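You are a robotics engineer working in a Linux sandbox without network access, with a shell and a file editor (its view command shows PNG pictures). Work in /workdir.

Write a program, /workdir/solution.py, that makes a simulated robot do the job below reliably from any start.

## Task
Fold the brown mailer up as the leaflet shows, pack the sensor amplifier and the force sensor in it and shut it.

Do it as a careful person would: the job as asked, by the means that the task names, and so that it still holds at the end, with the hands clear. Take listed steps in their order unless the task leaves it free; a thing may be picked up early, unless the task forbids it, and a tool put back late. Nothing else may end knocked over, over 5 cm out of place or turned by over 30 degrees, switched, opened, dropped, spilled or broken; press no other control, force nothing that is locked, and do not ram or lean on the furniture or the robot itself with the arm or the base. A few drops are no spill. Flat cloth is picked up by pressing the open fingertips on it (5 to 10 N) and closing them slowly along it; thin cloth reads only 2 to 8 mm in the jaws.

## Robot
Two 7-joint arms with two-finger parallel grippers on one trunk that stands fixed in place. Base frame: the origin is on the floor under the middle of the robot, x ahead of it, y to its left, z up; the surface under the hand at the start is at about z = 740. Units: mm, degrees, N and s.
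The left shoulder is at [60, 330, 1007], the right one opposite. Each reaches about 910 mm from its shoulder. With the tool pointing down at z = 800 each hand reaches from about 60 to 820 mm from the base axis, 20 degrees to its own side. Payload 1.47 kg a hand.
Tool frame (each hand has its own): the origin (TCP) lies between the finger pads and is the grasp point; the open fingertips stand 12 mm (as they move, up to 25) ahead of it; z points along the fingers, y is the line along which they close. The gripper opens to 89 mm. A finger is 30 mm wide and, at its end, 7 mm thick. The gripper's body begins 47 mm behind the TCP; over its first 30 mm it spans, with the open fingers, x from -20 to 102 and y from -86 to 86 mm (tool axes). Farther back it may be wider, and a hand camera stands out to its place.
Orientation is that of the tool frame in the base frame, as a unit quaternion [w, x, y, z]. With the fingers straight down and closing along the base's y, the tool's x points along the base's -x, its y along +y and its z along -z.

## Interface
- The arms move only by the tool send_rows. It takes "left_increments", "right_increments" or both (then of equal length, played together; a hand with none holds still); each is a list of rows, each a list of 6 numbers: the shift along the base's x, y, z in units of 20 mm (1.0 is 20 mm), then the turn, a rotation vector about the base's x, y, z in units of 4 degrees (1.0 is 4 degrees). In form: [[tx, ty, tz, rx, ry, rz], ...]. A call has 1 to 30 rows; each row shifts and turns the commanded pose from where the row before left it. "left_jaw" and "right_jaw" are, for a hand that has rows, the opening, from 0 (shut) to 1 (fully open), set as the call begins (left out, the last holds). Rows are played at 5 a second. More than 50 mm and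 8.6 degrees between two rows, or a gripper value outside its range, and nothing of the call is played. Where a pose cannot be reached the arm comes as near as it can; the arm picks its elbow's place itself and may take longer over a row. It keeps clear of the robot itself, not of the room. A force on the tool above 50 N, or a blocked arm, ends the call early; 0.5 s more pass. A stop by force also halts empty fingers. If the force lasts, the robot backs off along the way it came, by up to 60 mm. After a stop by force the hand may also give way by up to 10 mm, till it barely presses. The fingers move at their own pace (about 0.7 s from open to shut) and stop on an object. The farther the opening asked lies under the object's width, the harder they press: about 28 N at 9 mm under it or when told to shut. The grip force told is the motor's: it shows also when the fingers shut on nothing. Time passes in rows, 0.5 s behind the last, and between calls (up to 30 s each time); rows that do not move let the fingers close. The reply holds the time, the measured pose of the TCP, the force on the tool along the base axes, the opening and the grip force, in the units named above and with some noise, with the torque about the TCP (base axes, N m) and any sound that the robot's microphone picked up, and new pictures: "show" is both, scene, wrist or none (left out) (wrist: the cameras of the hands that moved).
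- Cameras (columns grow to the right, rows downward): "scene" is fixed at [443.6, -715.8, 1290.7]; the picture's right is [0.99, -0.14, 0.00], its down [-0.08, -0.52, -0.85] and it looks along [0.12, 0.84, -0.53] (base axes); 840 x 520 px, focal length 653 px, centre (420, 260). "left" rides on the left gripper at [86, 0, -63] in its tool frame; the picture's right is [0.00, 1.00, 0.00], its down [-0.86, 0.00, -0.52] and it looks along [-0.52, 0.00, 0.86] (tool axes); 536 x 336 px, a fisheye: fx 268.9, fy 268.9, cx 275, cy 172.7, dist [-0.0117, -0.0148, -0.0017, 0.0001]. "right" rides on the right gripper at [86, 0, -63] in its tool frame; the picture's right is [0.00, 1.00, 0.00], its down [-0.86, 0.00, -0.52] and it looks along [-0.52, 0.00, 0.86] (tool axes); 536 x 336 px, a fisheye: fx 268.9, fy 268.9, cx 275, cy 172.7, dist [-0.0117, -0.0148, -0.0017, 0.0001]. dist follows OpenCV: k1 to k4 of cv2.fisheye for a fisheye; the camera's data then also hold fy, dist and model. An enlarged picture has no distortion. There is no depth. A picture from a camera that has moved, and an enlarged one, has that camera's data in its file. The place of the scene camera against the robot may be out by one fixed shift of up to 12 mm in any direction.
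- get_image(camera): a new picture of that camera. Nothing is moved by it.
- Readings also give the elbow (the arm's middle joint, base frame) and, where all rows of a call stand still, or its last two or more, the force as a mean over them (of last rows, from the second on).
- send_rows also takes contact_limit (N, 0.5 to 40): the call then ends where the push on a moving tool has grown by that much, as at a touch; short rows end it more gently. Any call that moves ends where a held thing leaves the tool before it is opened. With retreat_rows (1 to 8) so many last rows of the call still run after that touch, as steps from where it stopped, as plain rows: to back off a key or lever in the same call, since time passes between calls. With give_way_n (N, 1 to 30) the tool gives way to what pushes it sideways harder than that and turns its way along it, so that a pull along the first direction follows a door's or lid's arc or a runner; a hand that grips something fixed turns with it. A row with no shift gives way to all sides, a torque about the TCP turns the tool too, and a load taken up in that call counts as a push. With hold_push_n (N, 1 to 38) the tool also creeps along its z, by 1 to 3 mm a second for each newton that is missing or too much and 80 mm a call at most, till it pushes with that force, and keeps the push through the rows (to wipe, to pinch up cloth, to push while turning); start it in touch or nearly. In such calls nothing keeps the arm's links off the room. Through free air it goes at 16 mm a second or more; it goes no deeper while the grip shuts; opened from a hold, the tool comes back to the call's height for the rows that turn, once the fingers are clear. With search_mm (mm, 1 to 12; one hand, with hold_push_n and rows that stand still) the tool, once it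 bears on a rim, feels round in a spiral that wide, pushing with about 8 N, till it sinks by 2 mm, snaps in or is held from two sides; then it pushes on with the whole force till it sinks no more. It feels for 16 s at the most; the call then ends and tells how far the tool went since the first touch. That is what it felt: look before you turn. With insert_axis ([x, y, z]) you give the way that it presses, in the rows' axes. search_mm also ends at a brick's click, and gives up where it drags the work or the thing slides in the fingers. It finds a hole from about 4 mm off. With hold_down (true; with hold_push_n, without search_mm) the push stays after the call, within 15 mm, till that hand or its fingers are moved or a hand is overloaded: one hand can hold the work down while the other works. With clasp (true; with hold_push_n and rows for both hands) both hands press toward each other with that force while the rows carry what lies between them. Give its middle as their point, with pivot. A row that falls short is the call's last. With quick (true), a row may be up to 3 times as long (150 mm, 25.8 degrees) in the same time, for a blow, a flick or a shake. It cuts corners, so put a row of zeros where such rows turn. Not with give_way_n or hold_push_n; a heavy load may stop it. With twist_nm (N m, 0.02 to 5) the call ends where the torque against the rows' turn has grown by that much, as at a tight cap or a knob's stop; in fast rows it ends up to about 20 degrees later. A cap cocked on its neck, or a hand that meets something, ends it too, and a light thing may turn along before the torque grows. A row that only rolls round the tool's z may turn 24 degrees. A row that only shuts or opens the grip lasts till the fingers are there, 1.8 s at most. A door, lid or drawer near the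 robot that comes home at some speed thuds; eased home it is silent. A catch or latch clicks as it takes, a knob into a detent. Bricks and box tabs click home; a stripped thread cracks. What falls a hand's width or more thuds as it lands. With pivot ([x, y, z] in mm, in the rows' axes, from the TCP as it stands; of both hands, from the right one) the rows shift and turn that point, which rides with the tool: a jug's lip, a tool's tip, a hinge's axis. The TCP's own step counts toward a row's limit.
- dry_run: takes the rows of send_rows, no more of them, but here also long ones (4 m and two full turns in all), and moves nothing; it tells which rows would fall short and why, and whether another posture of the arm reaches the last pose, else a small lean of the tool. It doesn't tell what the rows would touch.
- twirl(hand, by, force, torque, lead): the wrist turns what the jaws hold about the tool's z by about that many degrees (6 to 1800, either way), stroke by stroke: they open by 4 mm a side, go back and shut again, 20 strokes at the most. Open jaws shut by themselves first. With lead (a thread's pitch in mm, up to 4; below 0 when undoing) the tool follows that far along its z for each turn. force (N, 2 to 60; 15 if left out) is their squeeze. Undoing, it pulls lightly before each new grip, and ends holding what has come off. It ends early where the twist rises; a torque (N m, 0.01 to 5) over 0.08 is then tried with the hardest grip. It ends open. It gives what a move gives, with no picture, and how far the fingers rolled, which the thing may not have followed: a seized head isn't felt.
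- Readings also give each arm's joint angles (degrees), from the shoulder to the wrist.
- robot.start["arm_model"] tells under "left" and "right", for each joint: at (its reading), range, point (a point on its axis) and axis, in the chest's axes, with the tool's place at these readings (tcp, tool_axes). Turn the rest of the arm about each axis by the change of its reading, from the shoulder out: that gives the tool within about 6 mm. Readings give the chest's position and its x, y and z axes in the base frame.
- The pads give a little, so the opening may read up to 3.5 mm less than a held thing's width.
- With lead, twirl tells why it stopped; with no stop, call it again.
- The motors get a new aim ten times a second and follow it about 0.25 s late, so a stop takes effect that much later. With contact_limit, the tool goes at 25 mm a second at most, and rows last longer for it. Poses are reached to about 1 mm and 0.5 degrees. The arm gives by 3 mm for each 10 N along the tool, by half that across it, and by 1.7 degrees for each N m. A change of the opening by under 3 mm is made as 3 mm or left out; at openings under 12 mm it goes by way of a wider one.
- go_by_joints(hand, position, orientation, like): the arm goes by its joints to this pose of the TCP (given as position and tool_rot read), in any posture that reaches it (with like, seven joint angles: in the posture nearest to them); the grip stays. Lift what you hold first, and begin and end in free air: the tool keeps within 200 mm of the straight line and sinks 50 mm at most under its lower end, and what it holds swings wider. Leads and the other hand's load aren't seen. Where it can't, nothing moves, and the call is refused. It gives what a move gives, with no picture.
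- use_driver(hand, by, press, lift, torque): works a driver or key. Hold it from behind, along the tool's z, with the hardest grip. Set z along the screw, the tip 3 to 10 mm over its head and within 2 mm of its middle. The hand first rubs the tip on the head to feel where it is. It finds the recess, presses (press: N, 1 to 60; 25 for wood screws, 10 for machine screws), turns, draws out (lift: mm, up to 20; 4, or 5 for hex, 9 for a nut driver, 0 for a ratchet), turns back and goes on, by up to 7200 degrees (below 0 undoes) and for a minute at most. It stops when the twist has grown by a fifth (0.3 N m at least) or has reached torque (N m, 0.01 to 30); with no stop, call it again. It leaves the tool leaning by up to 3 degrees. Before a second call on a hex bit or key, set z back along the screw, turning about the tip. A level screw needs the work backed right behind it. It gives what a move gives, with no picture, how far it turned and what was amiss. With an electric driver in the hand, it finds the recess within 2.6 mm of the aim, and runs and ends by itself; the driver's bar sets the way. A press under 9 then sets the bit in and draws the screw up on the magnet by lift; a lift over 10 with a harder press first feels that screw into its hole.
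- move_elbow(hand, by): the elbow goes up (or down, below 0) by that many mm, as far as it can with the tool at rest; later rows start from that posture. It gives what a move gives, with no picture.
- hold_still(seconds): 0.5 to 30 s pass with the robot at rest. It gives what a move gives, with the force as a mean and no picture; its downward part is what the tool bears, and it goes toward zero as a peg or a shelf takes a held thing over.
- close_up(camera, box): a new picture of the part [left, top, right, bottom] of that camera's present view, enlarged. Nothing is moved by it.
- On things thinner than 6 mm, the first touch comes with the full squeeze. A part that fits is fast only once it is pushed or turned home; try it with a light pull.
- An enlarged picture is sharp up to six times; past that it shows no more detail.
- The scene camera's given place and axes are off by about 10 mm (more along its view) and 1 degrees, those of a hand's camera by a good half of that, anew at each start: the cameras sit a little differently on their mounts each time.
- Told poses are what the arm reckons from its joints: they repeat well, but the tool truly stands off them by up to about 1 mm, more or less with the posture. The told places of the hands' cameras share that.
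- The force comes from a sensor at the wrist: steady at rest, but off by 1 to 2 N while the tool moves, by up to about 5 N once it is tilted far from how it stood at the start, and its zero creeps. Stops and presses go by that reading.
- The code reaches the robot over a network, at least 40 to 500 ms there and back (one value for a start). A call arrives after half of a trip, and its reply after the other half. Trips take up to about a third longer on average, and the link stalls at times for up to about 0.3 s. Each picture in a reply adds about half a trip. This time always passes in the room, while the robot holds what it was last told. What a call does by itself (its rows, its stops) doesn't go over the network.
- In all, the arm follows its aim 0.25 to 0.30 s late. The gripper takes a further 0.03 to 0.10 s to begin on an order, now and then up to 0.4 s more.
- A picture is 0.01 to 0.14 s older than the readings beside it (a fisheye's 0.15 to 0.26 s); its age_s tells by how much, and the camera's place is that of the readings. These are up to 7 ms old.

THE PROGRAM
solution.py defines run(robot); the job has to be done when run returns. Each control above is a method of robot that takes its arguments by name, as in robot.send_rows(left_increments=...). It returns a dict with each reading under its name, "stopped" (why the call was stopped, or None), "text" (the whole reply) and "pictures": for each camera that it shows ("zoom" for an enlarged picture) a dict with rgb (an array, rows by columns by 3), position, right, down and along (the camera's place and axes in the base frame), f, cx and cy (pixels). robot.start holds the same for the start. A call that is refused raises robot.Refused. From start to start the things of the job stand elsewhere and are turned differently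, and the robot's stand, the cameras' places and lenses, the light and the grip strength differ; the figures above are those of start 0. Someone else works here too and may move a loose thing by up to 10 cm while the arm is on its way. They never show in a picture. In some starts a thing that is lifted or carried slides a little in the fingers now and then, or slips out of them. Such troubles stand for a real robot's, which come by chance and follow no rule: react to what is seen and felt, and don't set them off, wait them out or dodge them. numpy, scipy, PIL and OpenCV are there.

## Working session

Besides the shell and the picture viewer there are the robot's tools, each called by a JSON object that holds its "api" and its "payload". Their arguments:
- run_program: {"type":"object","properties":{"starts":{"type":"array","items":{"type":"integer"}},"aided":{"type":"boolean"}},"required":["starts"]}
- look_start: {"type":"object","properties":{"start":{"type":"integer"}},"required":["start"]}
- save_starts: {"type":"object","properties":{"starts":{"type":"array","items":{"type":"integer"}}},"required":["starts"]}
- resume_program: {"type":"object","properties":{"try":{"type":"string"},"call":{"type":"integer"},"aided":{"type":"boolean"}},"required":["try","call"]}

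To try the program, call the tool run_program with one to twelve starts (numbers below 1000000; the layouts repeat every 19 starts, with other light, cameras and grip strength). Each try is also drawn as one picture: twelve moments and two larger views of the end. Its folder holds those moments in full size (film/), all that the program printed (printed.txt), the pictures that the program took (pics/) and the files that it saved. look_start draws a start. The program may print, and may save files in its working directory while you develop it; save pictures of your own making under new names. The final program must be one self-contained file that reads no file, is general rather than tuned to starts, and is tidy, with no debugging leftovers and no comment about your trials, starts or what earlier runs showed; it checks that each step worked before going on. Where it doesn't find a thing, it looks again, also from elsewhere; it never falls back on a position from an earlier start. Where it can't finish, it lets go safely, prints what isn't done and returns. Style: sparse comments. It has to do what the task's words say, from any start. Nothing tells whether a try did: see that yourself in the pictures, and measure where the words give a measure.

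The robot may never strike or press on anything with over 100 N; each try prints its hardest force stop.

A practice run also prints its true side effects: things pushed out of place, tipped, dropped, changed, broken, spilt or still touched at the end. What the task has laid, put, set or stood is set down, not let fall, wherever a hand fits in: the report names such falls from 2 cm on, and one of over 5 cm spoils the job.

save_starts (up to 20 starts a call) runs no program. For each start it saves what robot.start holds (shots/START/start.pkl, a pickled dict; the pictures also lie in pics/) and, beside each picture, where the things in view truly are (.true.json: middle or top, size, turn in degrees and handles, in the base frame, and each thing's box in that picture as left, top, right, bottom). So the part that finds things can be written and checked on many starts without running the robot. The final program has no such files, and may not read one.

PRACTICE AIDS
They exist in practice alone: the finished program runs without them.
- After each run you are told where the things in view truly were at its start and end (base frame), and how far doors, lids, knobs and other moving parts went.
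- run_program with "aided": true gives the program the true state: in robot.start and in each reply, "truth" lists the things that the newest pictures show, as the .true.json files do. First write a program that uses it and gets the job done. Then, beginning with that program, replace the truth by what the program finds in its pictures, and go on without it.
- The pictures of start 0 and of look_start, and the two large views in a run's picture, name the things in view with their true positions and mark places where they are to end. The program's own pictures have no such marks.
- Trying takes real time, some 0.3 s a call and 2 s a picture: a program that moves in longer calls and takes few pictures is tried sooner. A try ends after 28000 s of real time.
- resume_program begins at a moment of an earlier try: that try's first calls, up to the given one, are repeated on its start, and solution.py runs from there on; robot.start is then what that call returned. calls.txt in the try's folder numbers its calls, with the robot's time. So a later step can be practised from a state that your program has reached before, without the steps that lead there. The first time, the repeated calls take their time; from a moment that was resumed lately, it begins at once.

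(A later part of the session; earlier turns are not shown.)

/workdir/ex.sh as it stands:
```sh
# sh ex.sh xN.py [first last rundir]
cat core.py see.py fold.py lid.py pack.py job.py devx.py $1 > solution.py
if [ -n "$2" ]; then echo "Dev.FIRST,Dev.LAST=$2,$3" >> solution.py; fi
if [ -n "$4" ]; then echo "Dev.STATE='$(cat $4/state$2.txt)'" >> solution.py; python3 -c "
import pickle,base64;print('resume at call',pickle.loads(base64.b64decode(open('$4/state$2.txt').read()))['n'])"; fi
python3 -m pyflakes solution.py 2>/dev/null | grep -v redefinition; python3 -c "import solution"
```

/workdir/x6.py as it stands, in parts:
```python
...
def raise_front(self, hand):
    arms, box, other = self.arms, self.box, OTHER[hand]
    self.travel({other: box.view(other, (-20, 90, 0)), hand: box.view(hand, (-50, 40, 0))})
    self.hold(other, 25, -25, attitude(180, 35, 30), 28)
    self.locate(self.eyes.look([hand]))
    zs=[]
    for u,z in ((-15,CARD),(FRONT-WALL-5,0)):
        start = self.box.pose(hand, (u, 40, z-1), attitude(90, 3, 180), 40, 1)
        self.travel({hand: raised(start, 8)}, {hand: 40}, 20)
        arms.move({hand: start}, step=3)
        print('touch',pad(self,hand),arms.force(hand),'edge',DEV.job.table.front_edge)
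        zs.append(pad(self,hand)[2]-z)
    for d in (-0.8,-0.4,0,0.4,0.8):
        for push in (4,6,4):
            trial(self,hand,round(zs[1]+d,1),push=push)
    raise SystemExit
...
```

{"api": "run_program", "payload": {"starts": [42,38,34,44,31], "aided": false}}

```text
start 42: the program ran to its end; ended at 298 s after 164 calls; force stops 1, the hardest at 50 N; side effects: none; picture: runs/058_start42/film.png
truly, at the start (base frame, mm): brown mailer middle [490.0, -86.0, 741.0], turned -130.0 degrees; sensor amplifier middle [556.0, 241.0, 748.0], turned 156.0 degrees; brown mailer inside top [493.0, -88.0, 742.0], turned -130.0 degrees; force sensor middle [544.0, -281.0, 751.0], turned 60.0 degrees; brown mailer right lid wing middle [545.0, -253.0, 741.0], turned to -0.0 degrees (shut 90.0, open 0.0); brown mailer right back ear middle [483.0, -208.0, 741.0], turned to 0.0 degrees (shut 90.0, open 0.0); brown mailer right inner wall middle [380.0, -218.0, 741.0], turned to -0.0 degrees (shut 90.0, open 0.0); brown mailer right wall top middle [400.0, -195.0, 741.0], turned to -0.0 degrees (shut 90.0, open 0.0); brown mailer right outer wall middle [420.0, -170.0, 741.0], turned to -0.0 degrees (shut 90.0, open 0.0); brown mailer lid middle [604.0, -181.0, 741.0], turned to -0.0 degrees (shut 90.0, open 0.0); brown mailer back wall middle [548.0, -134.0, 741.0], turned to 0.0 degrees (shut 90.0, open 0.0); brown mailer tuck flap middle [659.0, -226.0, 741.0], turned to 0.0 degrees (shut 90.0, open 0.0); brown mailer right front ear middle [371.0, -115.0, 741.0], turned to 0.0 degrees (shut 90.0, open 0.0); brown mailer left front ear middle [496.0, 37.0, 741.0], turned to -0.0 degrees (shut 90.0, open 0.0); brown mailer front wall middle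 [432.0, -38.0, 741.0], turned to 0.0 degrees (shut 90.0, open 0.0); brown mailer left lid wing middle [665.0, -109.0, 741.0], turned to 0.0 degrees (shut 90.0, open 0.0)
truly, at the end (base frame, mm): brown mailer middle [479.0, -57.0, 741.0], turned -91.0 degrees; sensor amplifier middle [437.0, 319.0, 748.0], turned -180.0 degrees; brown mailer inside top [483.0, -57.0, 742.0], turned -91.0 degrees; force sensor middle [635.0, -261.0, 749.0], turned 63.0 degrees; brown mailer left back ear middle [554.0, 40.0, 741.0], turned to 0.1 degrees (shut 90.0, open 0.0); brown mailer back wall middle [554.0, -59.0, 741.0], turned to 0.0 degrees (shut 90.0, open 0.0); brown mailer left lid wing middle [630.0, 33.0, 741.0], turned to 0.4 degrees (shut 90.0, open 0.0); brown mailer left outer wall middle [482.0, 53.0, 741.0], turned to -0.0 degrees (shut 90.0, open 0.0); brown mailer right outer wall middle [476.0, -167.0, 741.0], turned to 0.1 degrees (shut 90.0, open 0.0); brown mailer right wall top middle [475.0, -198.0, 741.0], turned to -0.0 degrees (shut 90.0, open 0.0); brown mailer lid middle [628.0, -60.0, 741.0], turned to -0.0 degrees (shut 90.0, open 0.0); brown mailer left wall top middle [482.0, 85.0, 741.0], turned to 0.0 degrees (shut 90.0, open 0.0); brown mailer right inner wall middle [475.0, -228.0, 741.0], turned to -0.0 degrees (shut 90.0, open 0.0); brown mailer right front ear middle [403.0, -153.0, 741.0], turned to 0.3 degrees (shut 90.0, open 0.0); brown mailer right back ear middle [550.0, -157.0, 741.0], turned to 0.3 degrees (shut 90.0, open 0.0); brown mailer left inner wall middle [483.0, 115.0, 741.0], turned to 0.0 degrees (shut 90.0, open 0.0)
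truly, parts that move: brown mailer right lid wing turns from 90 (shut) to 0 (open) degrees: -0 at the start, -0.1 to 0.4 on the way, 0.4 at the end; brown mailer right back ear turns from 90 (shut) to 0 (open) degrees: 0 at the start, 0 to 0.3 on the way, 0.3 at the end; brown mailer right inner wall turns from 90 (shut) to 0 (open) degrees: -0 at the start, -0 to -0 on the way, -0 at the end; brown mailer right wall top turns from 90 (shut) to 0 (open) degrees: -0 at the start, -0 to -0 on the way, -0 at the end; brown mailer right outer wall turns from 90 (shut) to 0 (open) degrees: -0 at the start, -0 to 0.2 on the way, 0.1 at the end; brown mailer lid turns from 90 (shut) to 0 (open) degrees: -0 at the start, -0.1 to 0.1 on the way, -0 at the end; brown mailer back wall turns from 90 (shut) to 0 (open) degrees: 0 at the start, -0.2 to 0.1 on the way, 0 at the end; brown mailer tuck flap turns from 90 (shut) to 0 (open) degrees: 0 at the start, 0 to 0.2 on the way, 0.2 at the end
Stopped because a hand ran into something. Not done: raising the front and back wall.

start 38: the program ran to its end; ended at 221 s after 138 calls; force stops 1, the hardest at 53 N; side effects: none; picture: runs/058_start38/film.png
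truly, at the start (base frame, mm): brown mailer middle [522.0, -78.0, 741.0], turned -71.0 degrees; sensor amplifier middle [643.0, 229.0, 748.0], turned -108.0 degrees; brown mailer inside top [526.0, -76.0, 742.0], turned -71.0 degrees; force sensor middle [613.0, -271.0, 750.0], turned 84.0 degrees; lobed disc middle [543.0, -744.0, 745.0], turned -70.0 degrees; drive cover middle [598.0, -629.0, 749.0], turned -115.0 degrees; brass cam middle [532.0, -827.0, 751.0], turned -117.0 degrees; holder base middle [578.0, 500.0, 806.0], turned -90.0 degrees; output flange middle [633.0, -750.0, 767.0], turned -90.0 degrees; red bridge middle [528.0, 330.0, 745.0], turned -75.0 degrees
truly, at the end (base frame, mm): brown mailer middle [462.0, -34.0, 741.0], turned -88.0 degrees; sensor amplifier middle [434.0, 340.0, 748.0], turned -180.0 degrees; brown mailer inside top [466.0, -34.0, 742.0], turned -88.0 degrees; force sensor middle [638.0, -290.0, 749.0], turned 78.0 degrees; brown mailer left back ear middle [532.0, 66.0, 741.0], turned to 0.6 degrees (shut 90.0, open 0.0); brown mailer back wall middle [537.0, -32.0, 741.0], turned to 0.0 degrees (shut 90.0, open 0.0); brown mailer left lid wing middle [608.0, 65.0, 741.0], turned to 0.2 degrees (shut 90.0, open 0.0); brown mailer right outer wall middle [466.0, -144.0, 741.0], turned to 0.1 degrees (shut 90.0, open 0.0); brown mailer left outer wall middle [458.0, 76.0, 741.0], turned to -0.0 degrees (shut 90.0, open 0.0); brown mailer right wall top middle [467.0, -176.0, 741.0], turned to 0.0 degrees (shut 90.0, open 0.0); brown mailer lid middle [611.0, -29.0, 741.0], turned to -0.0 degrees (shut 90.0, open 0.0); brown mailer right inner wall middle [468.0, -206.0, 741.0], turned to 0.0 degrees (shut 90.0,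 open 0.0); brown mailer left wall top middle [457.0, 107.0, 741.0], turned to 0.0 degrees (shut 90.0, open 0.0); brown mailer right front ear middle [393.0, -135.0, 741.0], turned to 0.0 degrees (shut 90.0, open 0.0); brown mailer right back ear middle [539.0, -130.0, 741.0], turned to 0.9 degrees (shut 90.0, open 0.0); brown mailer left inner wall middle [456.0, 137.0, 741.0], turned to 0.0 degrees (shut 90.0, open 0.0)
truly, parts that move: brown mailer left inner wall turns from 90 (shut) to 0 (open) degrees: -0 at the start, -0 to -0 on the way, 0 at the end; brown mailer left wall top turns from 90 (shut) to 0 (open) degrees: -0 at the start, -0 to -0 on the way, 0 at the end; brown mailer left outer wall turns from 90 (shut) to 0 (open) degrees: -0 at the start, -0 to 0.1 on the way, -0 at the end; brown mailer left back ear turns from 90 (shut) to 0 (open) degrees: 0 at the start, 0 to 0.6 on the way, 0.6 at the end; brown mailer left front ear turns from 90 (shut) to 0 (open) degrees: -0 at the start, -0 to 0.1 on the way, 0.1 at the end; brown mailer right front ear turns from 90 (shut) to 0 (open) degrees: -0 at the start, -0 to 0.1 on the way, 0 at the end; brown mailer right wall top turns from 90 (shut) to 0 (open) degrees: -0 at the start, -0 to -0 on the way, 0 at the end; brown mailer right inner wall turns from 90 (shut) to 0 (open) degrees: -0 at the start, -0 to -0 on the way, 0 at the end
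Stopped because a hand ran into something. Not done: raising the front and back wall.

start 34: the program ran to its end; ended at 161 s after 98 calls; force stops 1, the hardest at 50 N; side effects: none; picture: runs/058_start34/film.png
truly, at the start (base frame, mm): brown mailer middle [475.0, 71.0, 741.0], turned -112.0 degrees; sensor amplifier middle [699.0, 256.0, 748.0], turned -108.0 degrees; brown mailer inside top [479.0, 70.0, 742.0], turned -112.0 degrees; force sensor middle [594.0, -208.0, 749.0], turned -155.0 degrees; brown mailer right inner wall middle [412.0, -89.0, 741.0], turned to -0.0 degrees (shut 90.0, open 0.0); brown mailer right wall top middle [423.0, -60.0, 741.0], turned to -0.0 degrees (shut 90.0, open 0.0); brown mailer right outer wall middle [435.0, -31.0, 741.0], turned to -0.0 degrees (shut 90.0, open 0.0); brown mailer right back ear middle [507.0, -47.0, 741.0], turned to 0.0 degrees (shut 90.0, open 0.0); brown mailer right lid wing middle [579.0, -71.0, 741.0], turned to 0.0 degrees (shut 90.0, open 0.0); brown mailer right front ear middle [371.0, 7.0, 741.0], turned to -0.0 degrees (shut 90.0, open 0.0); brown mailer back wall middle [545.0, 43.0, 741.0], turned to -0.0 degrees (shut 90.0, open 0.0); brown mailer left front ear middle [443.0, 189.0, 741.0], turned to -0.0 degrees (shut 90.0, open 0.0); brown mailer lid middle [613.0, 16.0, 741.0], turned to -0.0 degrees (shut 90.0, open 0.0); brown mailer front wall middle [406.0, 98.0, 741.0], turned to 0.0 degrees (shut 90.0, open 0.0); brown mailer left wall top middle [527.0, 202.0, 741.0], turned to -0.0 degrees (shut 90.0, open 0.0); brown mailer left outer wall middle [515.0, 173.0, 741.0], turned to -0.0 degrees (shut 90.0, open 0.0)
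truly, at the end (base frame, mm): brown mailer middle [466.0, -35.0, 741.0], turned -88.0 degrees; sensor amplifier middle [699.0, 256.0, 748.0], turned -108.0 degrees; brown mailer inside top [470.0, -35.0, 742.0], turned -88.0 degrees; force sensor middle [640.0, -215.0, 749.0], turned -168.0 degrees; brown mailer left back ear middle [535.0, 66.0, 741.0], turned to 0.0 degrees (shut 90.0, open 0.0); brown mailer back wall middle [541.0, -32.0, 741.0], turned to 0.0 degrees (shut 90.0, open 0.0); brown mailer left lid wing middle [612.0, 64.0, 741.0], turned to 0.3 degrees (shut 90.0, open 0.0); brown mailer left outer wall middle [462.0, 75.0, 741.0], turned to 0.0 degrees (shut 90.0, open 0.0); brown mailer right outer wall middle [470.0, -145.0, 741.0], turned to 0.2 degrees (shut 90.0, open 0.0); brown mailer right wall top middle [471.0, -176.0, 741.0], turned to -0.0 degrees (shut 90.0, open 0.0); brown mailer lid middle [615.0, -30.0, 741.0], turned to -0.0 degrees (shut 90.0, open 0.0); brown mailer right inner wall middle [472.0, -207.0, 741.0], turned to -0.0 degrees (shut 90.0, open 0.0); brown mailer left wall top middle [461.0, 106.0, 741.0], turned to 0.0 degrees (shut 90.0, open 0.0); brown mailer right front ear middle [397.0, -136.0, 741.0], turned to 0.5 degrees (shut 90.0, open 0.0); brown mailer right back ear middle [543.0, -131.0, 741.0], turned to 0.4 degrees (shut 90.0, open 0.0); brown mailer left inner wall middle [460.0, 137.0, 741.0], turned to 0.0 degrees (shut 90.0, open 0.0)
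truly, parts that move: brown mailer right inner wall turns from 90 (shut) to 0 (open) degrees: -0 at the start, -0 to -0 on the way, -0 at the end; brown mailer right wall top turns from 90 (shut) to 0 (open) degrees: -0 at the start, -0 to -0 on the way, -0 at the end; brown mailer right outer wall turns from 90 (shut) to 0 (open) degrees: -0 at the start, -0 to 0.2 on the way, 0.2 at the end; brown mailer right back ear turns from 90 (shut) to 0 (open) degrees: 0 at the start, 0 to 0.4 on the way, 0.4 at the end; brown mailer right lid wing turns from 90 (shut) to 0 (open) degrees: 0 at the start, 0 to 0.2 on the way, 0.2 at the end; brown mailer right front ear turns from 90 (shut) to 0 (open) degrees: -0 at the start, -0 to 0.5 on the way, 0.5 at the end; brown mailer back wall turns from 90 (shut) to 0 (open) degrees: -0 at the start, -0 to 0.1 on the way, 0 at the end; brown mailer left front ear turns from 90 (shut) to 0 (open) degrees: -0 at the start, -0 to 0.4 on the way, 0.4 at the end
Stopped because a hand ran into something. Not done: raising the front and back wall.

start 44: the program ran to its end; ended at 162 s after 101 calls; force stops 1, the hardest at 55 N; side effects: none; picture: runs/058_start44/film.png
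truly, at the start (base frame, mm): brown mailer middle [475.0, -67.0, 741.0], turned -110.0 degrees; sensor amplifier middle [566.0, 207.0, 748.0], turned 20.0 degrees; brown mailer inside top [479.0, -68.0, 742.0], turned -110.0 degrees; force sensor middle [739.0, -210.0, 749.0], turned -99.0 degrees; brown mailer right back ear middle [511.0, -184.0, 741.0], turned to 0.0 degrees (shut 90.0, open 0.0); brown mailer right inner wall middle [418.0, -229.0, 741.0], turned to -0.0 degrees (shut 90.0, open 0.0); brown mailer right wall top middle [428.0, -200.0, 741.0], turned to -0.0 degrees (shut 90.0, open 0.0); brown mailer right outer wall middle [438.0, -170.0, 741.0], turned to -0.0 degrees (shut 90.0, open 0.0); brown mailer right lid wing middle [584.0, -205.0, 741.0], turned to 0.0 degrees (shut 90.0, open 0.0); brown mailer right front ear middle [373.0, -135.0, 741.0], turned to -0.0 degrees (shut 90.0, open 0.0); brown mailer back wall middle [546.0, -92.0, 741.0], turned to -0.0 degrees (shut 90.0, open 0.0); brown mailer lid middle [615.0, -116.0, 741.0], turned to -0.0 degrees (shut 90.0, open 0.0); brown mailer left front ear middle [439.0, 50.0, 741.0], turned to -0.0 degrees (shut 90.0, open 0.0); brown mailer left inner wall middle [533.0, 95.0, 741.0], turned to -0.0 degrees (shut 90.0, open 0.0); brown mailer tuck flap middle [682.0, -140.0, 741.0], turned to -0.0 degrees (shut 90.0, open 0.0); brown mailer front wall middle [405.0, -42.0, 741.0], turned to 0.0 degrees (shut 90.0, open 0.0)
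truly, at the end (base frame, mm): brown mailer middle [474.0, -50.0, 741.0], turned -90.0 degrees; sensor amplifier middle [438.0, 325.0, 748.0], turned -1.0 degrees; brown mailer inside top [478.0, -50.0, 742.0], turned -90.0 degrees; force sensor middle [739.0, -210.0, 749.0], turned -99.0 degrees; brown mailer left back ear middle [548.0, 48.0, 741.0], turned to 0.4 degrees (shut 90.0, open 0.0); brown mailer back wall middle [549.0, -51.0, 741.0], turned to 0.0 degrees (shut 90.0, open 0.0); brown mailer left lid wing middle [624.0, 43.0, 741.0], turned to 0.3 degrees (shut 90.0, open 0.0); brown mailer right outer wall middle [474.0, -160.0, 741.0], turned to 0.1 degrees (shut 90.0, open 0.0); brown mailer left outer wall middle [475.0, 60.0, 741.0], turned to 0.0 degrees (shut 90.0, open 0.0); brown mailer right wall top middle [474.0, -192.0, 741.0], turned to 0.0 degrees (shut 90.0, open 0.0); brown mailer lid middle [623.0, -51.0, 741.0], turned to -0.0 degrees (shut 90.0, open 0.0); brown mailer right inner wall middle [474.0, -222.0, 741.0], turned to 0.0 degrees (shut 90.0, open 0.0); brown mailer left wall top middle [475.0, 91.0, 741.0], turned to 0.0 degrees (shut 90.0, open 0.0); brown mailer right front ear middle [401.0, -148.0, 741.0], turned to 0.0 degrees (shut 90.0, open 0.0); brown mailer right back ear middle [547.0, -149.0, 741.0], turned to 0.9 degrees (shut 90.0, open 0.0); brown mailer left inner wall middle [475.0, 122.0, 741.0], turned to 0.0 degrees (shut 90.0, open 0.0)
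truly, parts that move: brown mailer right back ear turns from 90 (shut) to 0 (open) degrees: 0 at the start, 0 to 1 on the way, 0.9 at the end; brown mailer right inner wall turns from 90 (shut) to 0 (open) degrees: -0 at the start, -0 to -0 on the way, 0 at the end; brown mailer right wall top turns from 90 (shut) to 0 (open) degrees: -0 at the start, -0 to -0 on the way, 0 at the end; brown mailer right outer wall turns from 90 (shut) to 0 (open) degrees: -0 at the start, -0 to 0.6 on the way, 0.1 at the end; brown mailer right lid wing turns from 90 (shut) to 0 (open) degrees: 0 at the start, 0 to 0.2 on the way, 0.2 at the end; brown mailer right front ear turns from 90 (shut) to 0 (open) degrees: -0 at the start, -0 to -0 on the way, 0 at the end; brown mailer back wall turns from 90 (shut) to 0 (open) degrees: -0 at the start, -0 to 0.2 on the way, 0 at the end; brown mailer lid turns from 90 (shut) to 0 (open) degrees: -0 at the start, -0.2 to -0 on the way, -0 at the end
Stopped because a hand ran into something. Not done: raising the front and back wall.

start 31: the program ran to its end; ended at 223 s after 135 calls; force stops 1, the hardest at 50 N; side effects: none; picture: runs/058_start31/film.png
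truly, at the start (base frame, mm): brown mailer middle [432.0, -19.0, 741.0], turned -77.0 degrees; sensor amplifier middle [646.0, 254.0, 748.0], turned 34.0 degrees; brown mailer inside top [436.0, -18.0, 742.0], turned -77.0 degrees; force sensor middle [668.0, -140.0, 749.0], turned -80.0 degrees; brown mailer right inner wall middle [471.0, -186.0, 741.0], turned to -0.0 degrees (shut 90.0, open 0.0); brown mailer right wall top middle [464.0, -156.0, 741.0], turned to -0.0 degrees (shut 90.0, open 0.0); brown mailer right outer wall middle [457.0, -126.0, 741.0], turned to -0.0 degrees (shut 90.0, open 0.0); brown mailer right back ear middle [525.0, -98.0, 741.0], turned to 0.0 degrees (shut 90.0, open 0.0); brown mailer right front ear middle [383.0, -131.0, 741.0], turned to -0.0 degrees (shut 90.0, open 0.0); brown mailer right lid wing middle [599.0, -76.0, 741.0], turned to 0.0 degrees (shut 90.0, open 0.0); brown mailer left inner wall middle [392.0, 149.0, 741.0], turned to -0.0 degrees (shut 90.0, open 0.0); brown mailer left wall top middle [399.0, 119.0, 741.0], turned to -0.0 degrees (shut 90.0, open 0.0); brown mailer back wall middle [505.0, -2.0, 741.0], turned to -0.0 degrees (shut 90.0, open 0.0); brown mailer front wall middle [359.0, -36.0, 741.0], turned to 0.0 degrees (shut 90.0, open 0.0); brown mailer left back ear middle [481.0, 94.0, 741.0], turned to 0.0 degrees (shut 90.0, open 0.0); brown mailer left lid wing middle [556.0, 107.0, 741.0], turned to 0.0 degrees (shut 90.0, open 0.0)
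truly, at the end (base frame, mm): brown mailer middle [476.0, -49.0, 741.0], turned -88.0 degrees; sensor amplifier middle [436.0, 324.0, 748.0], turned 0.0 degrees; brown mailer inside top [480.0, -48.0, 742.0], turned -88.0 degrees; force sensor middle [683.0, -165.0, 749.0], turned -98.0 degrees; brown mailer left back ear middle [545.0, 52.0, 741.0], turned to 0.1 degrees (shut 90.0, open 0.0); brown mailer back wall middle [551.0, -46.0, 741.0], turned to 0.0 degrees (shut 90.0, open 0.0); brown mailer left lid wing middle [621.0, 51.0, 741.0], turned to 0.3 degrees (shut 90.0, open 0.0); brown mailer left outer wall middle [471.0, 61.0, 741.0], turned to 0.0 degrees (shut 90.0, open 0.0); brown mailer right outer wall middle [480.0, -159.0, 741.0], turned to 0.1 degrees (shut 90.0, open 0.0); brown mailer right wall top middle [481.0, -190.0, 741.0], turned to 0.0 degrees (shut 90.0, open 0.0); brown mailer lid middle [624.0, -43.0, 741.0], turned to -0.0 degrees (shut 90.0, open 0.0); brown mailer right inner wall middle [482.0, -220.0, 741.0], turned to 0.0 degrees (shut 90.0, open 0.0); brown mailer left wall top middle [470.0, 93.0, 741.0], turned to -0.0 degrees (shut 90.0, open 0.0); brown mailer right front ear middle [406.0, -150.0, 741.0], turned to 0.0 degrees (shut 90.0, open 0.0); brown mailer right back ear middle [553.0, -144.0, 741.0], turned to 1.2 degrees (shut 90.0, open 0.0); brown mailer left inner wall middle [469.0, 123.0, 741.0], turned to -0.0 degrees (shut 90.0, open 0.0)
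truly, parts that move: brown mailer right inner wall turns from 90 (shut) to 0 (open) degrees: -0 at the start, -0 to -0 on the way, 0 at the end; brown mailer right wall top turns from 90 (shut) to 0 (open) degrees: -0 at the start, -0 to -0 on the way, 0 at the end; brown mailer right outer wall turns from 90 (shut) to 0 (open) degrees: -0 at the start, -0 to 0.4 on the way, 0.1 at the end; brown mailer right back ear turns from 90 (shut) to 0 (open) degrees: 0 at the start, 0 to 1.2 on the way, 1.2 at the end; brown mailer right front ear turns from 90 (shut) to 0 (open) degrees: -0 at the start, -0 to -0 on the way, 0 at the end; brown mailer right lid wing turns from 90 (shut) to 0 (open) degrees: 0 at the start, 0 to 0.2 on the way, 0.2 at the end; brown mailer left inner wall turns from 90 (shut) to 0 (open) degrees: -0 at the start, -0 to -0 on the way, -0 at the end; brown mailer left wall top turns from 90 (shut) to 0 (open) degrees: -0 at the start, -0 to -0 on the way, -0 at the end
Stopped because a hand ran into something. Not done: raising the front and back wall.
```

```bash
cd /workdir; for r in runs/058_*; do tail -n 4 $r/dev.txt; grep -h "== 1" $r/dev.txt; done
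```

```text
  gap #129 row 5 6 ['right']
  #129 row 8 (left hand): the force on the tool passed its limit at 50 N (the readings are from after the 
  gap #131 row 0 1 ['right']
Stopped because a hand ran into something. Not done: raising the front and back wall.
== 1 raise_walls #121 t200 gap 91 slack 98
#91 [465.  -37.2   1.9] err  q0.84 
  gap #92 row 5 7 ['right']
  #92 row 8 (right hand): the force on the tool passed its limit at 50 N (the readings are from after the
Stopped because a hand ran into something. Not done: raising the front and back wall.
== 1 raise_walls #84 t138 gap 76 slack 98
  gap #130 row 5 6 ['right']
  #132 row 4 (right hand): the force on the tool passed its limit at 53 N (the readings are from after the
  gap #134 row 0 1 ['right']
Stopped because a hand ran into something. Not done: raising the front and back wall.
== 1 raise_walls #122 t196 gap 91 slack 98
#157 [477.5 -56.1  -1.5] err  q0.83 
  gap #158 row 5 7 ['right']
  #158 row 8 (right hand): the force on the tool passed its limit at 50 N (the readings are from after the
Stopped because a hand ran into something. Not done: raising the front and back wall.
== 1 raise_walls #150 t273 gap 91 slack 98
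  gap #93 row 5 6 ['right']
  #95 row 5 (right hand): the force on the tool passed its limit at 55 N (the readings are from after the
  gap #97 row 0 1 ['right']
Stopped because a hand ran into something. Not done: raising the front and back wall.
== 1 raise_walls #85 t136 gap 91 slack 98
```

```bash
cd /workdir; sed -i 's/((-15,CARD),(FRONT-WALL-5,0))/((-88,CARD),(FRONT-WALL-5,0))/' x6.py; sh ex.sh x6.py 0 1
```

```text
(no output)
```

{"api": "run_program", "payload": {"starts": [42,38,34,44], "aided": true}}

```text
start 42: the program ran to its end; ended at 480 s after 278 calls; force stops 0; side effects: mailer is still touched; picture: runs/059_start42/film.png
truly, at the start (base frame, mm): brown mailer middle [490.0, -86.0, 741.0], turned -130.0 degrees; sensor amplifier middle [556.0, 241.0, 748.0], turned 156.0 degrees; brown mailer inside top [493.0, -88.0, 742.0], turned -130.0 degrees; force sensor middle [544.0, -281.0, 751.0], turned 60.0 degrees; brown mailer right lid wing middle [545.0, -253.0, 741.0], turned to -0.0 degrees (shut 90.0, open 0.0); brown mailer right back ear middle [483.0, -208.0, 741.0], turned to 0.0 degrees (shut 90.0, open 0.0); brown mailer right inner wall middle [380.0, -218.0, 741.0], turned to -0.0 degrees (shut 90.0, open 0.0); brown mailer right wall top middle [400.0, -195.0, 741.0], turned to -0.0 degrees (shut 90.0, open 0.0); brown mailer right outer wall middle [420.0, -170.0, 741.0], turned to -0.0 degrees (shut 90.0, open 0.0); brown mailer lid middle [604.0, -181.0, 741.0], turned to -0.0 degrees (shut 90.0, open 0.0); brown mailer back wall middle [548.0, -134.0, 741.0], turned to 0.0 degrees (shut 90.0, open 0.0); brown mailer tuck flap middle [659.0, -226.0, 741.0], turned to 0.0 degrees (shut 90.0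, open 0.0); brown mailer right front ear middle [371.0, -115.0, 741.0], turned to 0.0 degrees (shut 90.0, open 0.0); brown mailer left front ear middle [496.0, 37.0, 741.0], turned to -0.0 degrees (shut 90.0, open 0.0); brown mailer front wall middle [432.0, -38.0, 741.0], turned to 0.0 degrees (shut 90.0, open 0.0); brown mailer left lid wing middle [665.0, -109.0, 741.0], turned to 0.0 degrees (shut 90.0, open 0.0)
truly, at the end (base frame, mm): brown mailer middle [473.0, -59.0, 741.0], turned -89.0 degrees; sensor amplifier middle [440.0, 320.0, 748.0], turned 180.0 degrees; brown mailer inside top [477.0, -59.0, 742.0], turned -89.0 degrees; force sensor middle [637.0, -245.0, 749.0], turned 75.0 degrees; brown mailer back wall middle [548.0, -58.0, 741.0], turned to 0.1 degrees (shut 90.0, open 0.0); brown mailer front wall middle [399.0, -59.0, 741.0], turned to -0.0 degrees (shut 90.0, open 0.0); brown mailer right front ear middle [401.0, -158.0, 741.0], turned to 0.0 degrees (shut 90.0, open 0.0); brown mailer right back ear middle [547.0, -156.0, 741.0], turned to 0.1 degrees (shut 90.0, open 0.0); brown mailer right outer wall middle [474.0, -169.0, 741.0], turned to 0.0 degrees (shut 90.0, open 0.0); brown mailer lid middle [622.0, -57.0, 741.0], turned to -0.1 degrees (shut 90.0, open 0.0); brown mailer left back ear middle [545.0, 40.0, 741.0], turned to 0.1 degrees (shut 90.0, open 0.0); brown mailer right wall top middle [475.0, -200.0, 741.0], turned to 0.0 degrees (shut 90.0, open 0.0); brown mailer left outer wall middle [472.0, 51.0, 741.0], turned to 0.0 degrees (shut 90.0, open 0.0); brown mailer right lid wing middle [623.0, -151.0, 741.0], turned to 0.3 degrees (shut 90.0, open 0.0); brown mailer left front ear middle [399.0, 39.0, 741.0],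 turned to 0.3 degrees (shut 90.0, open 0.0); brown mailer left lid wing middle [621.0, 37.0, 741.0], turned to 0.4 degrees (shut 90.0, open 0.0)
truly, parts that move: brown mailer right lid wing turns from 90 (shut) to 0 (open) degrees: -0 at the start, -0.1 to 0.4 on the way, 0.3 at the end; brown mailer right back ear turns from 90 (shut) to 0 (open) degrees: 0 at the start, 0 to 0.1 on the way, 0.1 at the end; brown mailer right inner wall turns from 90 (shut) to 0 (open) degrees: -0 at the start, -0 to -0 on the way, 0 at the end; brown mailer right wall top turns from 90 (shut) to 0 (open) degrees: -0 at the start, -0 to -0 on the way, 0 at the end; brown mailer right outer wall turns from 90 (shut) to 0 (open) degrees: -0 at the start, -0 to 0.1 on the way, 0 at the end; brown mailer lid turns from 90 (shut) to 0 (open) degrees: -0 at the start, -0.1 to 0.1 on the way, -0.1 at the end; brown mailer back wall turns from 90 (shut) to 0 (open) degrees: 0 at the start, -0.1 to 0.1 on the way, 0.1 at the end; brown mailer tuck flap turns from 90 (shut) to 0 (open) degrees: 0 at the start, 0 to 0.1 on the way, 0.1 at the end

start 38: the program ran to its end; ended at 334 s after 222 calls; force stops 0; side effects: mailer is still touched; picture: runs/059_start38/film.png
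truly, at the start (base frame, mm): brown mailer middle [522.0, -78.0, 741.0], turned -71.0 degrees; sensor amplifier middle [643.0, 229.0, 748.0], turned -108.0 degrees; brown mailer inside top [526.0, -76.0, 742.0], turned -71.0 degrees; force sensor middle [613.0, -271.0, 750.0], turned 84.0 degrees; lobed disc middle [543.0, -744.0, 745.0], turned -70.0 degrees; drive cover middle [598.0, -629.0, 749.0], turned -115.0 degrees; brass cam middle [532.0, -827.0, 751.0], turned -117.0 degrees; holder base middle [578.0, 500.0, 806.0], turned -90.0 degrees; output flange middle [633.0, -750.0, 767.0], turned -90.0 degrees; red bridge middle [528.0, 330.0, 745.0], turned -75.0 degrees
truly, at the end (base frame, mm): brown mailer middle [469.0, -45.0, 741.0], turned -86.0 degrees; sensor amplifier middle [438.0, 336.0, 748.0], turned -180.0 degrees; brown mailer inside top [473.0, -44.0, 742.0], turned -86.0 degrees; force sensor middle [640.0, -290.0, 749.0], turned 78.0 degrees; brown mailer back wall middle [544.0, -40.0, 741.0], turned to 0.1 degrees (shut 90.0, open 0.0); brown mailer front wall middle [394.0, -49.0, 741.0], turned to -0.0 degrees (shut 90.0, open 0.0); brown mailer right front ear middle [402.0, -147.0, 741.0], turned to 0.2 degrees (shut 90.0, open 0.0); brown mailer right back ear middle [548.0, -138.0, 741.0], turned to 0.1 degrees (shut 90.0, open 0.0); brown mailer right outer wall middle [476.0, -154.0, 741.0], turned to 0.1 degrees (shut 90.0, open 0.0); brown mailer lid middle [617.0, -35.0, 741.0], turned to -0.1 degrees (shut 90.0, open 0.0); brown mailer left back ear middle [536.0, 58.0, 741.0], turned to 0.4 degrees (shut 90.0, open 0.0); brown mailer right wall top middle [478.0, -186.0, 741.0], turned to -0.0 degrees (shut 90.0, open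 0.0); brown mailer left outer wall middle [462.0, 65.0, 741.0], turned to 0.0 degrees (shut 90.0, open 0.0); brown mailer right lid wing middle [624.0, -129.0, 741.0], turned to 0.2 degrees (shut 90.0, open 0.0); brown mailer left front ear middle [390.0, 49.0, 741.0], turned to 0.1 degrees (shut 90.0, open 0.0); brown mailer left lid wing middle [612.0, 59.0, 741.0], turned to 0.2 degrees (shut 90.0, open 0.0)
truly, parts that move: brown mailer left inner wall turns from 90 (shut) to 0 (open) degrees: -0 at the start, -0 to -0 on the way, 0 at the end; brown mailer left wall top turns from 90 (shut) to 0 (open) degrees: -0 at the start, -0 to -0 on the way, 0 at the end; brown mailer left outer wall turns from 90 (shut) to 0 (open) degrees: -0 at the start, -0 to -0 on the way, 0 at the end; brown mailer left back ear turns from 90 (shut) to 0 (open) degrees: 0 at the start, 0 to 0.4 on the way, 0.4 at the end; brown mailer left front ear turns from 90 (shut) to 0 (open) degrees: -0 at the start, -0 to 0.1 on the way, 0.1 at the end; brown mailer right front ear turns from 90 (shut) to 0 (open) degrees: -0 at the start, -0 to 0.3 on the way, 0.2 at the end; brown mailer right wall top turns from 90 (shut) to 0 (open) degrees: -0 at the start, -0 to -0 on the way, -0 at the end; brown mailer right inner wall turns from 90 (shut) to 0 (open) degrees: -0 at the start, -0 to -0 on the way, -0 at the end

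start 34: the program ran to its end; ended at 333 s after 213 calls; force stops 0; side effects: mailer is still touched; picture: runs/059_start34/film.png
truly, at the start (base frame, mm): brown mailer middle [475.0, 71.0, 741.0], turned -112.0 degrees; sensor amplifier middle [699.0, 256.0, 748.0], turned -108.0 degrees; brown mailer inside top [479.0, 70.0, 742.0], turned -112.0 degrees; force sensor middle [594.0, -208.0, 749.0], turned -155.0 degrees; brown mailer right inner wall middle [412.0, -89.0, 741.0], turned to -0.0 degrees (shut 90.0, open 0.0); brown mailer right wall top middle [423.0, -60.0, 741.0], turned to -0.0 degrees (shut 90.0, open 0.0); brown mailer right outer wall middle [435.0, -31.0, 741.0], turned to -0.0 degrees (shut 90.0, open 0.0); brown mailer right back ear middle [507.0, -47.0, 741.0], turned to 0.0 degrees (shut 90.0, open 0.0); brown mailer right lid wing middle [579.0, -71.0, 741.0], turned to 0.0 degrees (shut 90.0, open 0.0); brown mailer right front ear middle [371.0, 7.0, 741.0], turned to -0.0 degrees (shut 90.0, open 0.0); brown mailer back wall middle [545.0, 43.0, 741.0], turned to -0.0 degrees (shut 90.0, open 0.0); brown mailer left front ear middle [443.0, 189.0, 741.0], turned to -0.0 degrees (shut 90.0, open 0.0); brown mailer lid middle [613.0, 16.0, 741.0], turned to -0.0 degrees (shut 90.0, open 0.0); brown mailer front wall middle [406.0, 98.0, 741.0], turned to 0.0 degrees (shut 90.0, open 0.0); brown mailer left wall top middle [527.0, 202.0, 741.0], turned to -0.0 degrees (shut 90.0, open 0.0); brown mailer left outer wall middle [515.0, 173.0, 741.0], turned to -0.0 degrees (shut 90.0, open 0.0)
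truly, at the end (base frame, mm): brown mailer middle [484.0, -66.0, 741.0], turned -88.0 degrees; sensor amplifier middle [699.0, 256.0, 748.0], turned -108.0 degrees; brown mailer inside top [488.0, -66.0, 742.0], turned -88.0 degrees; force sensor middle [655.0, -235.0, 749.0], turned -168.0 degrees; brown mailer back wall middle [559.0, -64.0, 741.0], turned to 0.2 degrees (shut 90.0, open 0.0); brown mailer front wall middle [410.0, -69.0, 741.0], turned to -0.1 degrees (shut 90.0, open 0.0); brown mailer right front ear middle [414.0, -167.0, 741.0], turned to 0.1 degrees (shut 90.0, open 0.0); brown mailer right back ear middle [560.0, -162.0, 741.0], turned to 0.1 degrees (shut 90.0, open 0.0); brown mailer right outer wall middle [488.0, -176.0, 741.0], turned to 0.1 degrees (shut 90.0, open 0.0); brown mailer lid middle [633.0, -62.0, 741.0], turned to -0.1 degrees (shut 90.0, open 0.0); brown mailer left back ear middle [554.0, 34.0, 741.0], turned to 0.1 degrees (shut 90.0, open 0.0); brown mailer right wall top middle [489.0, -208.0, 741.0], turned to 0.0 degrees (shut 90.0, open 0.0); brown mailer left outer wall middle [481.0, 44.0, 741.0], turned to 0.0 degrees (shut 90.0, open 0.0); brown mailer right lid wing middle [636.0, -156.0, 741.0], turned to 0.3 degrees (shut 90.0, open 0.0); brown mailer left front ear middle [408.0, 30.0, 741.0], turned to 0.4 degrees (shut 90.0, open 0.0); brown mailer left lid wing middle [631.0, 32.0, 741.0], turned to 0.2 degrees (shut 90.0, open 0.0)
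truly, parts that move: brown mailer right inner wall turns from 90 (shut) to 0 (open) degrees: -0 at the start, -0 to -0 on the way, 0 at the end; brown mailer right wall top turns from 90 (shut) to 0 (open) degrees: -0 at the start, -0 to 0.1 on the way, 0 at the end; brown mailer right outer wall turns from 90 (shut) to 0 (open) degrees: -0 at the start, -0 to 0.2 on the way, 0.1 at the end; brown mailer right back ear turns from 90 (shut) to 0 (open) degrees: 0 at the start, 0 to 0.1 on the way, 0.1 at the end; brown mailer right lid wing turns from 90 (shut) to 0 (open) degrees: 0 at the start, 0 to 0.3 on the way, 0.3 at the end; brown mailer right front ear turns from 90 (shut) to 0 (open) degrees: -0 at the start, -0 to 0.1 on the way, 0.1 at the end; brown mailer back wall turns from 90 (shut) to 0 (open) degrees: -0 at the start, -0 to 0.2 on the way, 0.2 at the end; brown mailer left front ear turns from 90 (shut) to 0 (open) degrees: -0 at the start, -0 to 0.4 on the way, 0.4 at the end

start 44: the program ran to its end; ended at 294 s after 200 calls; force stops 0; side effects: mailer is still touched; picture: runs/059_start44/film.png
truly, at the start (base frame, mm): brown mailer middle [475.0, -67.0, 741.0], turned -110.0 degrees; sensor amplifier middle [566.0, 207.0, 748.0], turned 20.0 degrees; brown mailer inside top [479.0, -68.0, 742.0], turned -110.0 degrees; force sensor middle [739.0, -210.0, 749.0], turned -99.0 degrees; brown mailer right back ear middle [511.0, -184.0, 741.0], turned to 0.0 degrees (shut 90.0, open 0.0); brown mailer right inner wall middle [418.0, -229.0, 741.0], turned to -0.0 degrees (shut 90.0, open 0.0); brown mailer right wall top middle [428.0, -200.0, 741.0], turned to -0.0 degrees (shut 90.0, open 0.0); brown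 mailer right outer wall middle [438.0, -170.0, 741.0], turned to -0.0 degrees (shut 90.0, open 0.0); brown mailer right lid wing middle [584.0, -205.0, 741.0], turned to 0.0 degrees (shut 90.0, open 0.0); brown mailer right front ear middle [373.0, -135.0, 741.0], turned to -0.0 degrees (shut 90.0, open 0.0); brown mailer back wall middle [546.0, -92.0, 741.0], turned to -0.0 degrees (shut 90.0, open 0.0); brown mailer lid middle [615.0, -116.0, 741.0], turned to -0.0 degrees (shut 90.0, open 0.0); brown mailer left front ear middle [439.0, 50.0, 741.0], turned to -0.0 degrees (shut 90.0, open 0.0); brown mailer left inner wall middle [533.0, 95.0, 741.0], turned to -0.0 degrees (shut 90.0, open 0.0); brown mailer tuck flap middle [682.0, -140.0, 741.0], turned to -0.0 degrees (shut 90.0, open 0.0); brown mailer front wall middle [405.0, -42.0, 741.0], turned to 0.0 degrees (shut 90.0, open 0.0)
truly, at the end (base frame, mm): brown mailer middle [472.0, -56.0, 741.0], turned -89.0 degrees; sensor amplifier middle [438.0, 326.0, 748.0], turned -1.0 degrees; brown mailer inside top [476.0, -56.0, 742.0], turned -89.0 degrees; force sensor middle [739.0, -210.0, 749.0], turned -99.0 degrees; brown mailer back wall middle [547.0, -55.0, 741.0], turned to 0.1 degrees (shut 90.0, open 0.0); brown mailer front wall middle [397.0, -57.0, 741.0], turned to -0.0 degrees (shut 90.0, open 0.0); brown mailer right front ear middle [400.0, -155.0, 741.0], turned to 0.0 degrees (shut 90.0, open 0.0); brown mailer right back ear middle [546.0, -153.0, 741.0], turned to 0.1 degrees (shut 90.0, open 0.0); brown mailer right outer wall middle [473.0, -166.0, 741.0], turned to 0.1 degrees (shut 90.0, open 0.0); brown mailer lid middle [621.0, -54.0, 741.0], turned to -0.1 degrees (shut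 90.0, open 0.0); brown mailer left back ear middle [544.0, 43.0, 741.0], turned to 0.1 degrees (shut 90.0, open 0.0); brown mailer right wall top middle [473.0, -197.0, 741.0], turned to -0.0 degrees (shut 90.0, open 0.0); brown mailer left outer wall middle [471.0, 54.0, 741.0], turned to 0.0 degrees (shut 90.0, open 0.0); brown mailer right lid wing middle [622.0, -148.0, 741.0], turned to 0.2 degrees (shut 90.0, open 0.0); brown mailer left front ear middle [398.0, 42.0, 741.0], turned to 0.0 degrees (shut 90.0, open 0.0); brown mailer left lid wing middle [620.0, 40.0, 741.0], turned to 0.3 degrees (shut 90.0, open 0.0)
truly, parts that move: brown mailer right back ear turns from 90 (shut) to 0 (open) degrees: 0 at the start, 0 to 0.1 on the way, 0.1 at the end; brown mailer right inner wall turns from 90 (shut) to 0 (open) degrees: -0 at the start, -0 to -0 on the way, -0 at the end; brown mailer right wall top turns from 90 (shut) to 0 (open) degrees: -0 at the start, -0 to -0 on the way, -0 at the end; brown mailer right outer wall turns from 90 (shut) to 0 (open) degrees: -0 at the start, -0 to 0.2 on the way, 0.1 at the end; brown mailer right lid wing turns from 90 (shut) to 0 (open) degrees: 0 at the start, 0 to 0.2 on the way, 0.2 at the end; brown mailer right front ear turns from 90 (shut) to 0 (open) degrees: -0 at the start, -0 to -0 on the way, 0 at the end; brown mailer back wall turns from 90 (shut) to 0 (open) degrees: -0 at the start, -0 to 0.1 on the way, 0.1 at the end; brown mailer lid turns from 90 (shut) to 0 (open) degrees: -0 at the start, -0.1 to -0 on the way, -0.1 at the end
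```

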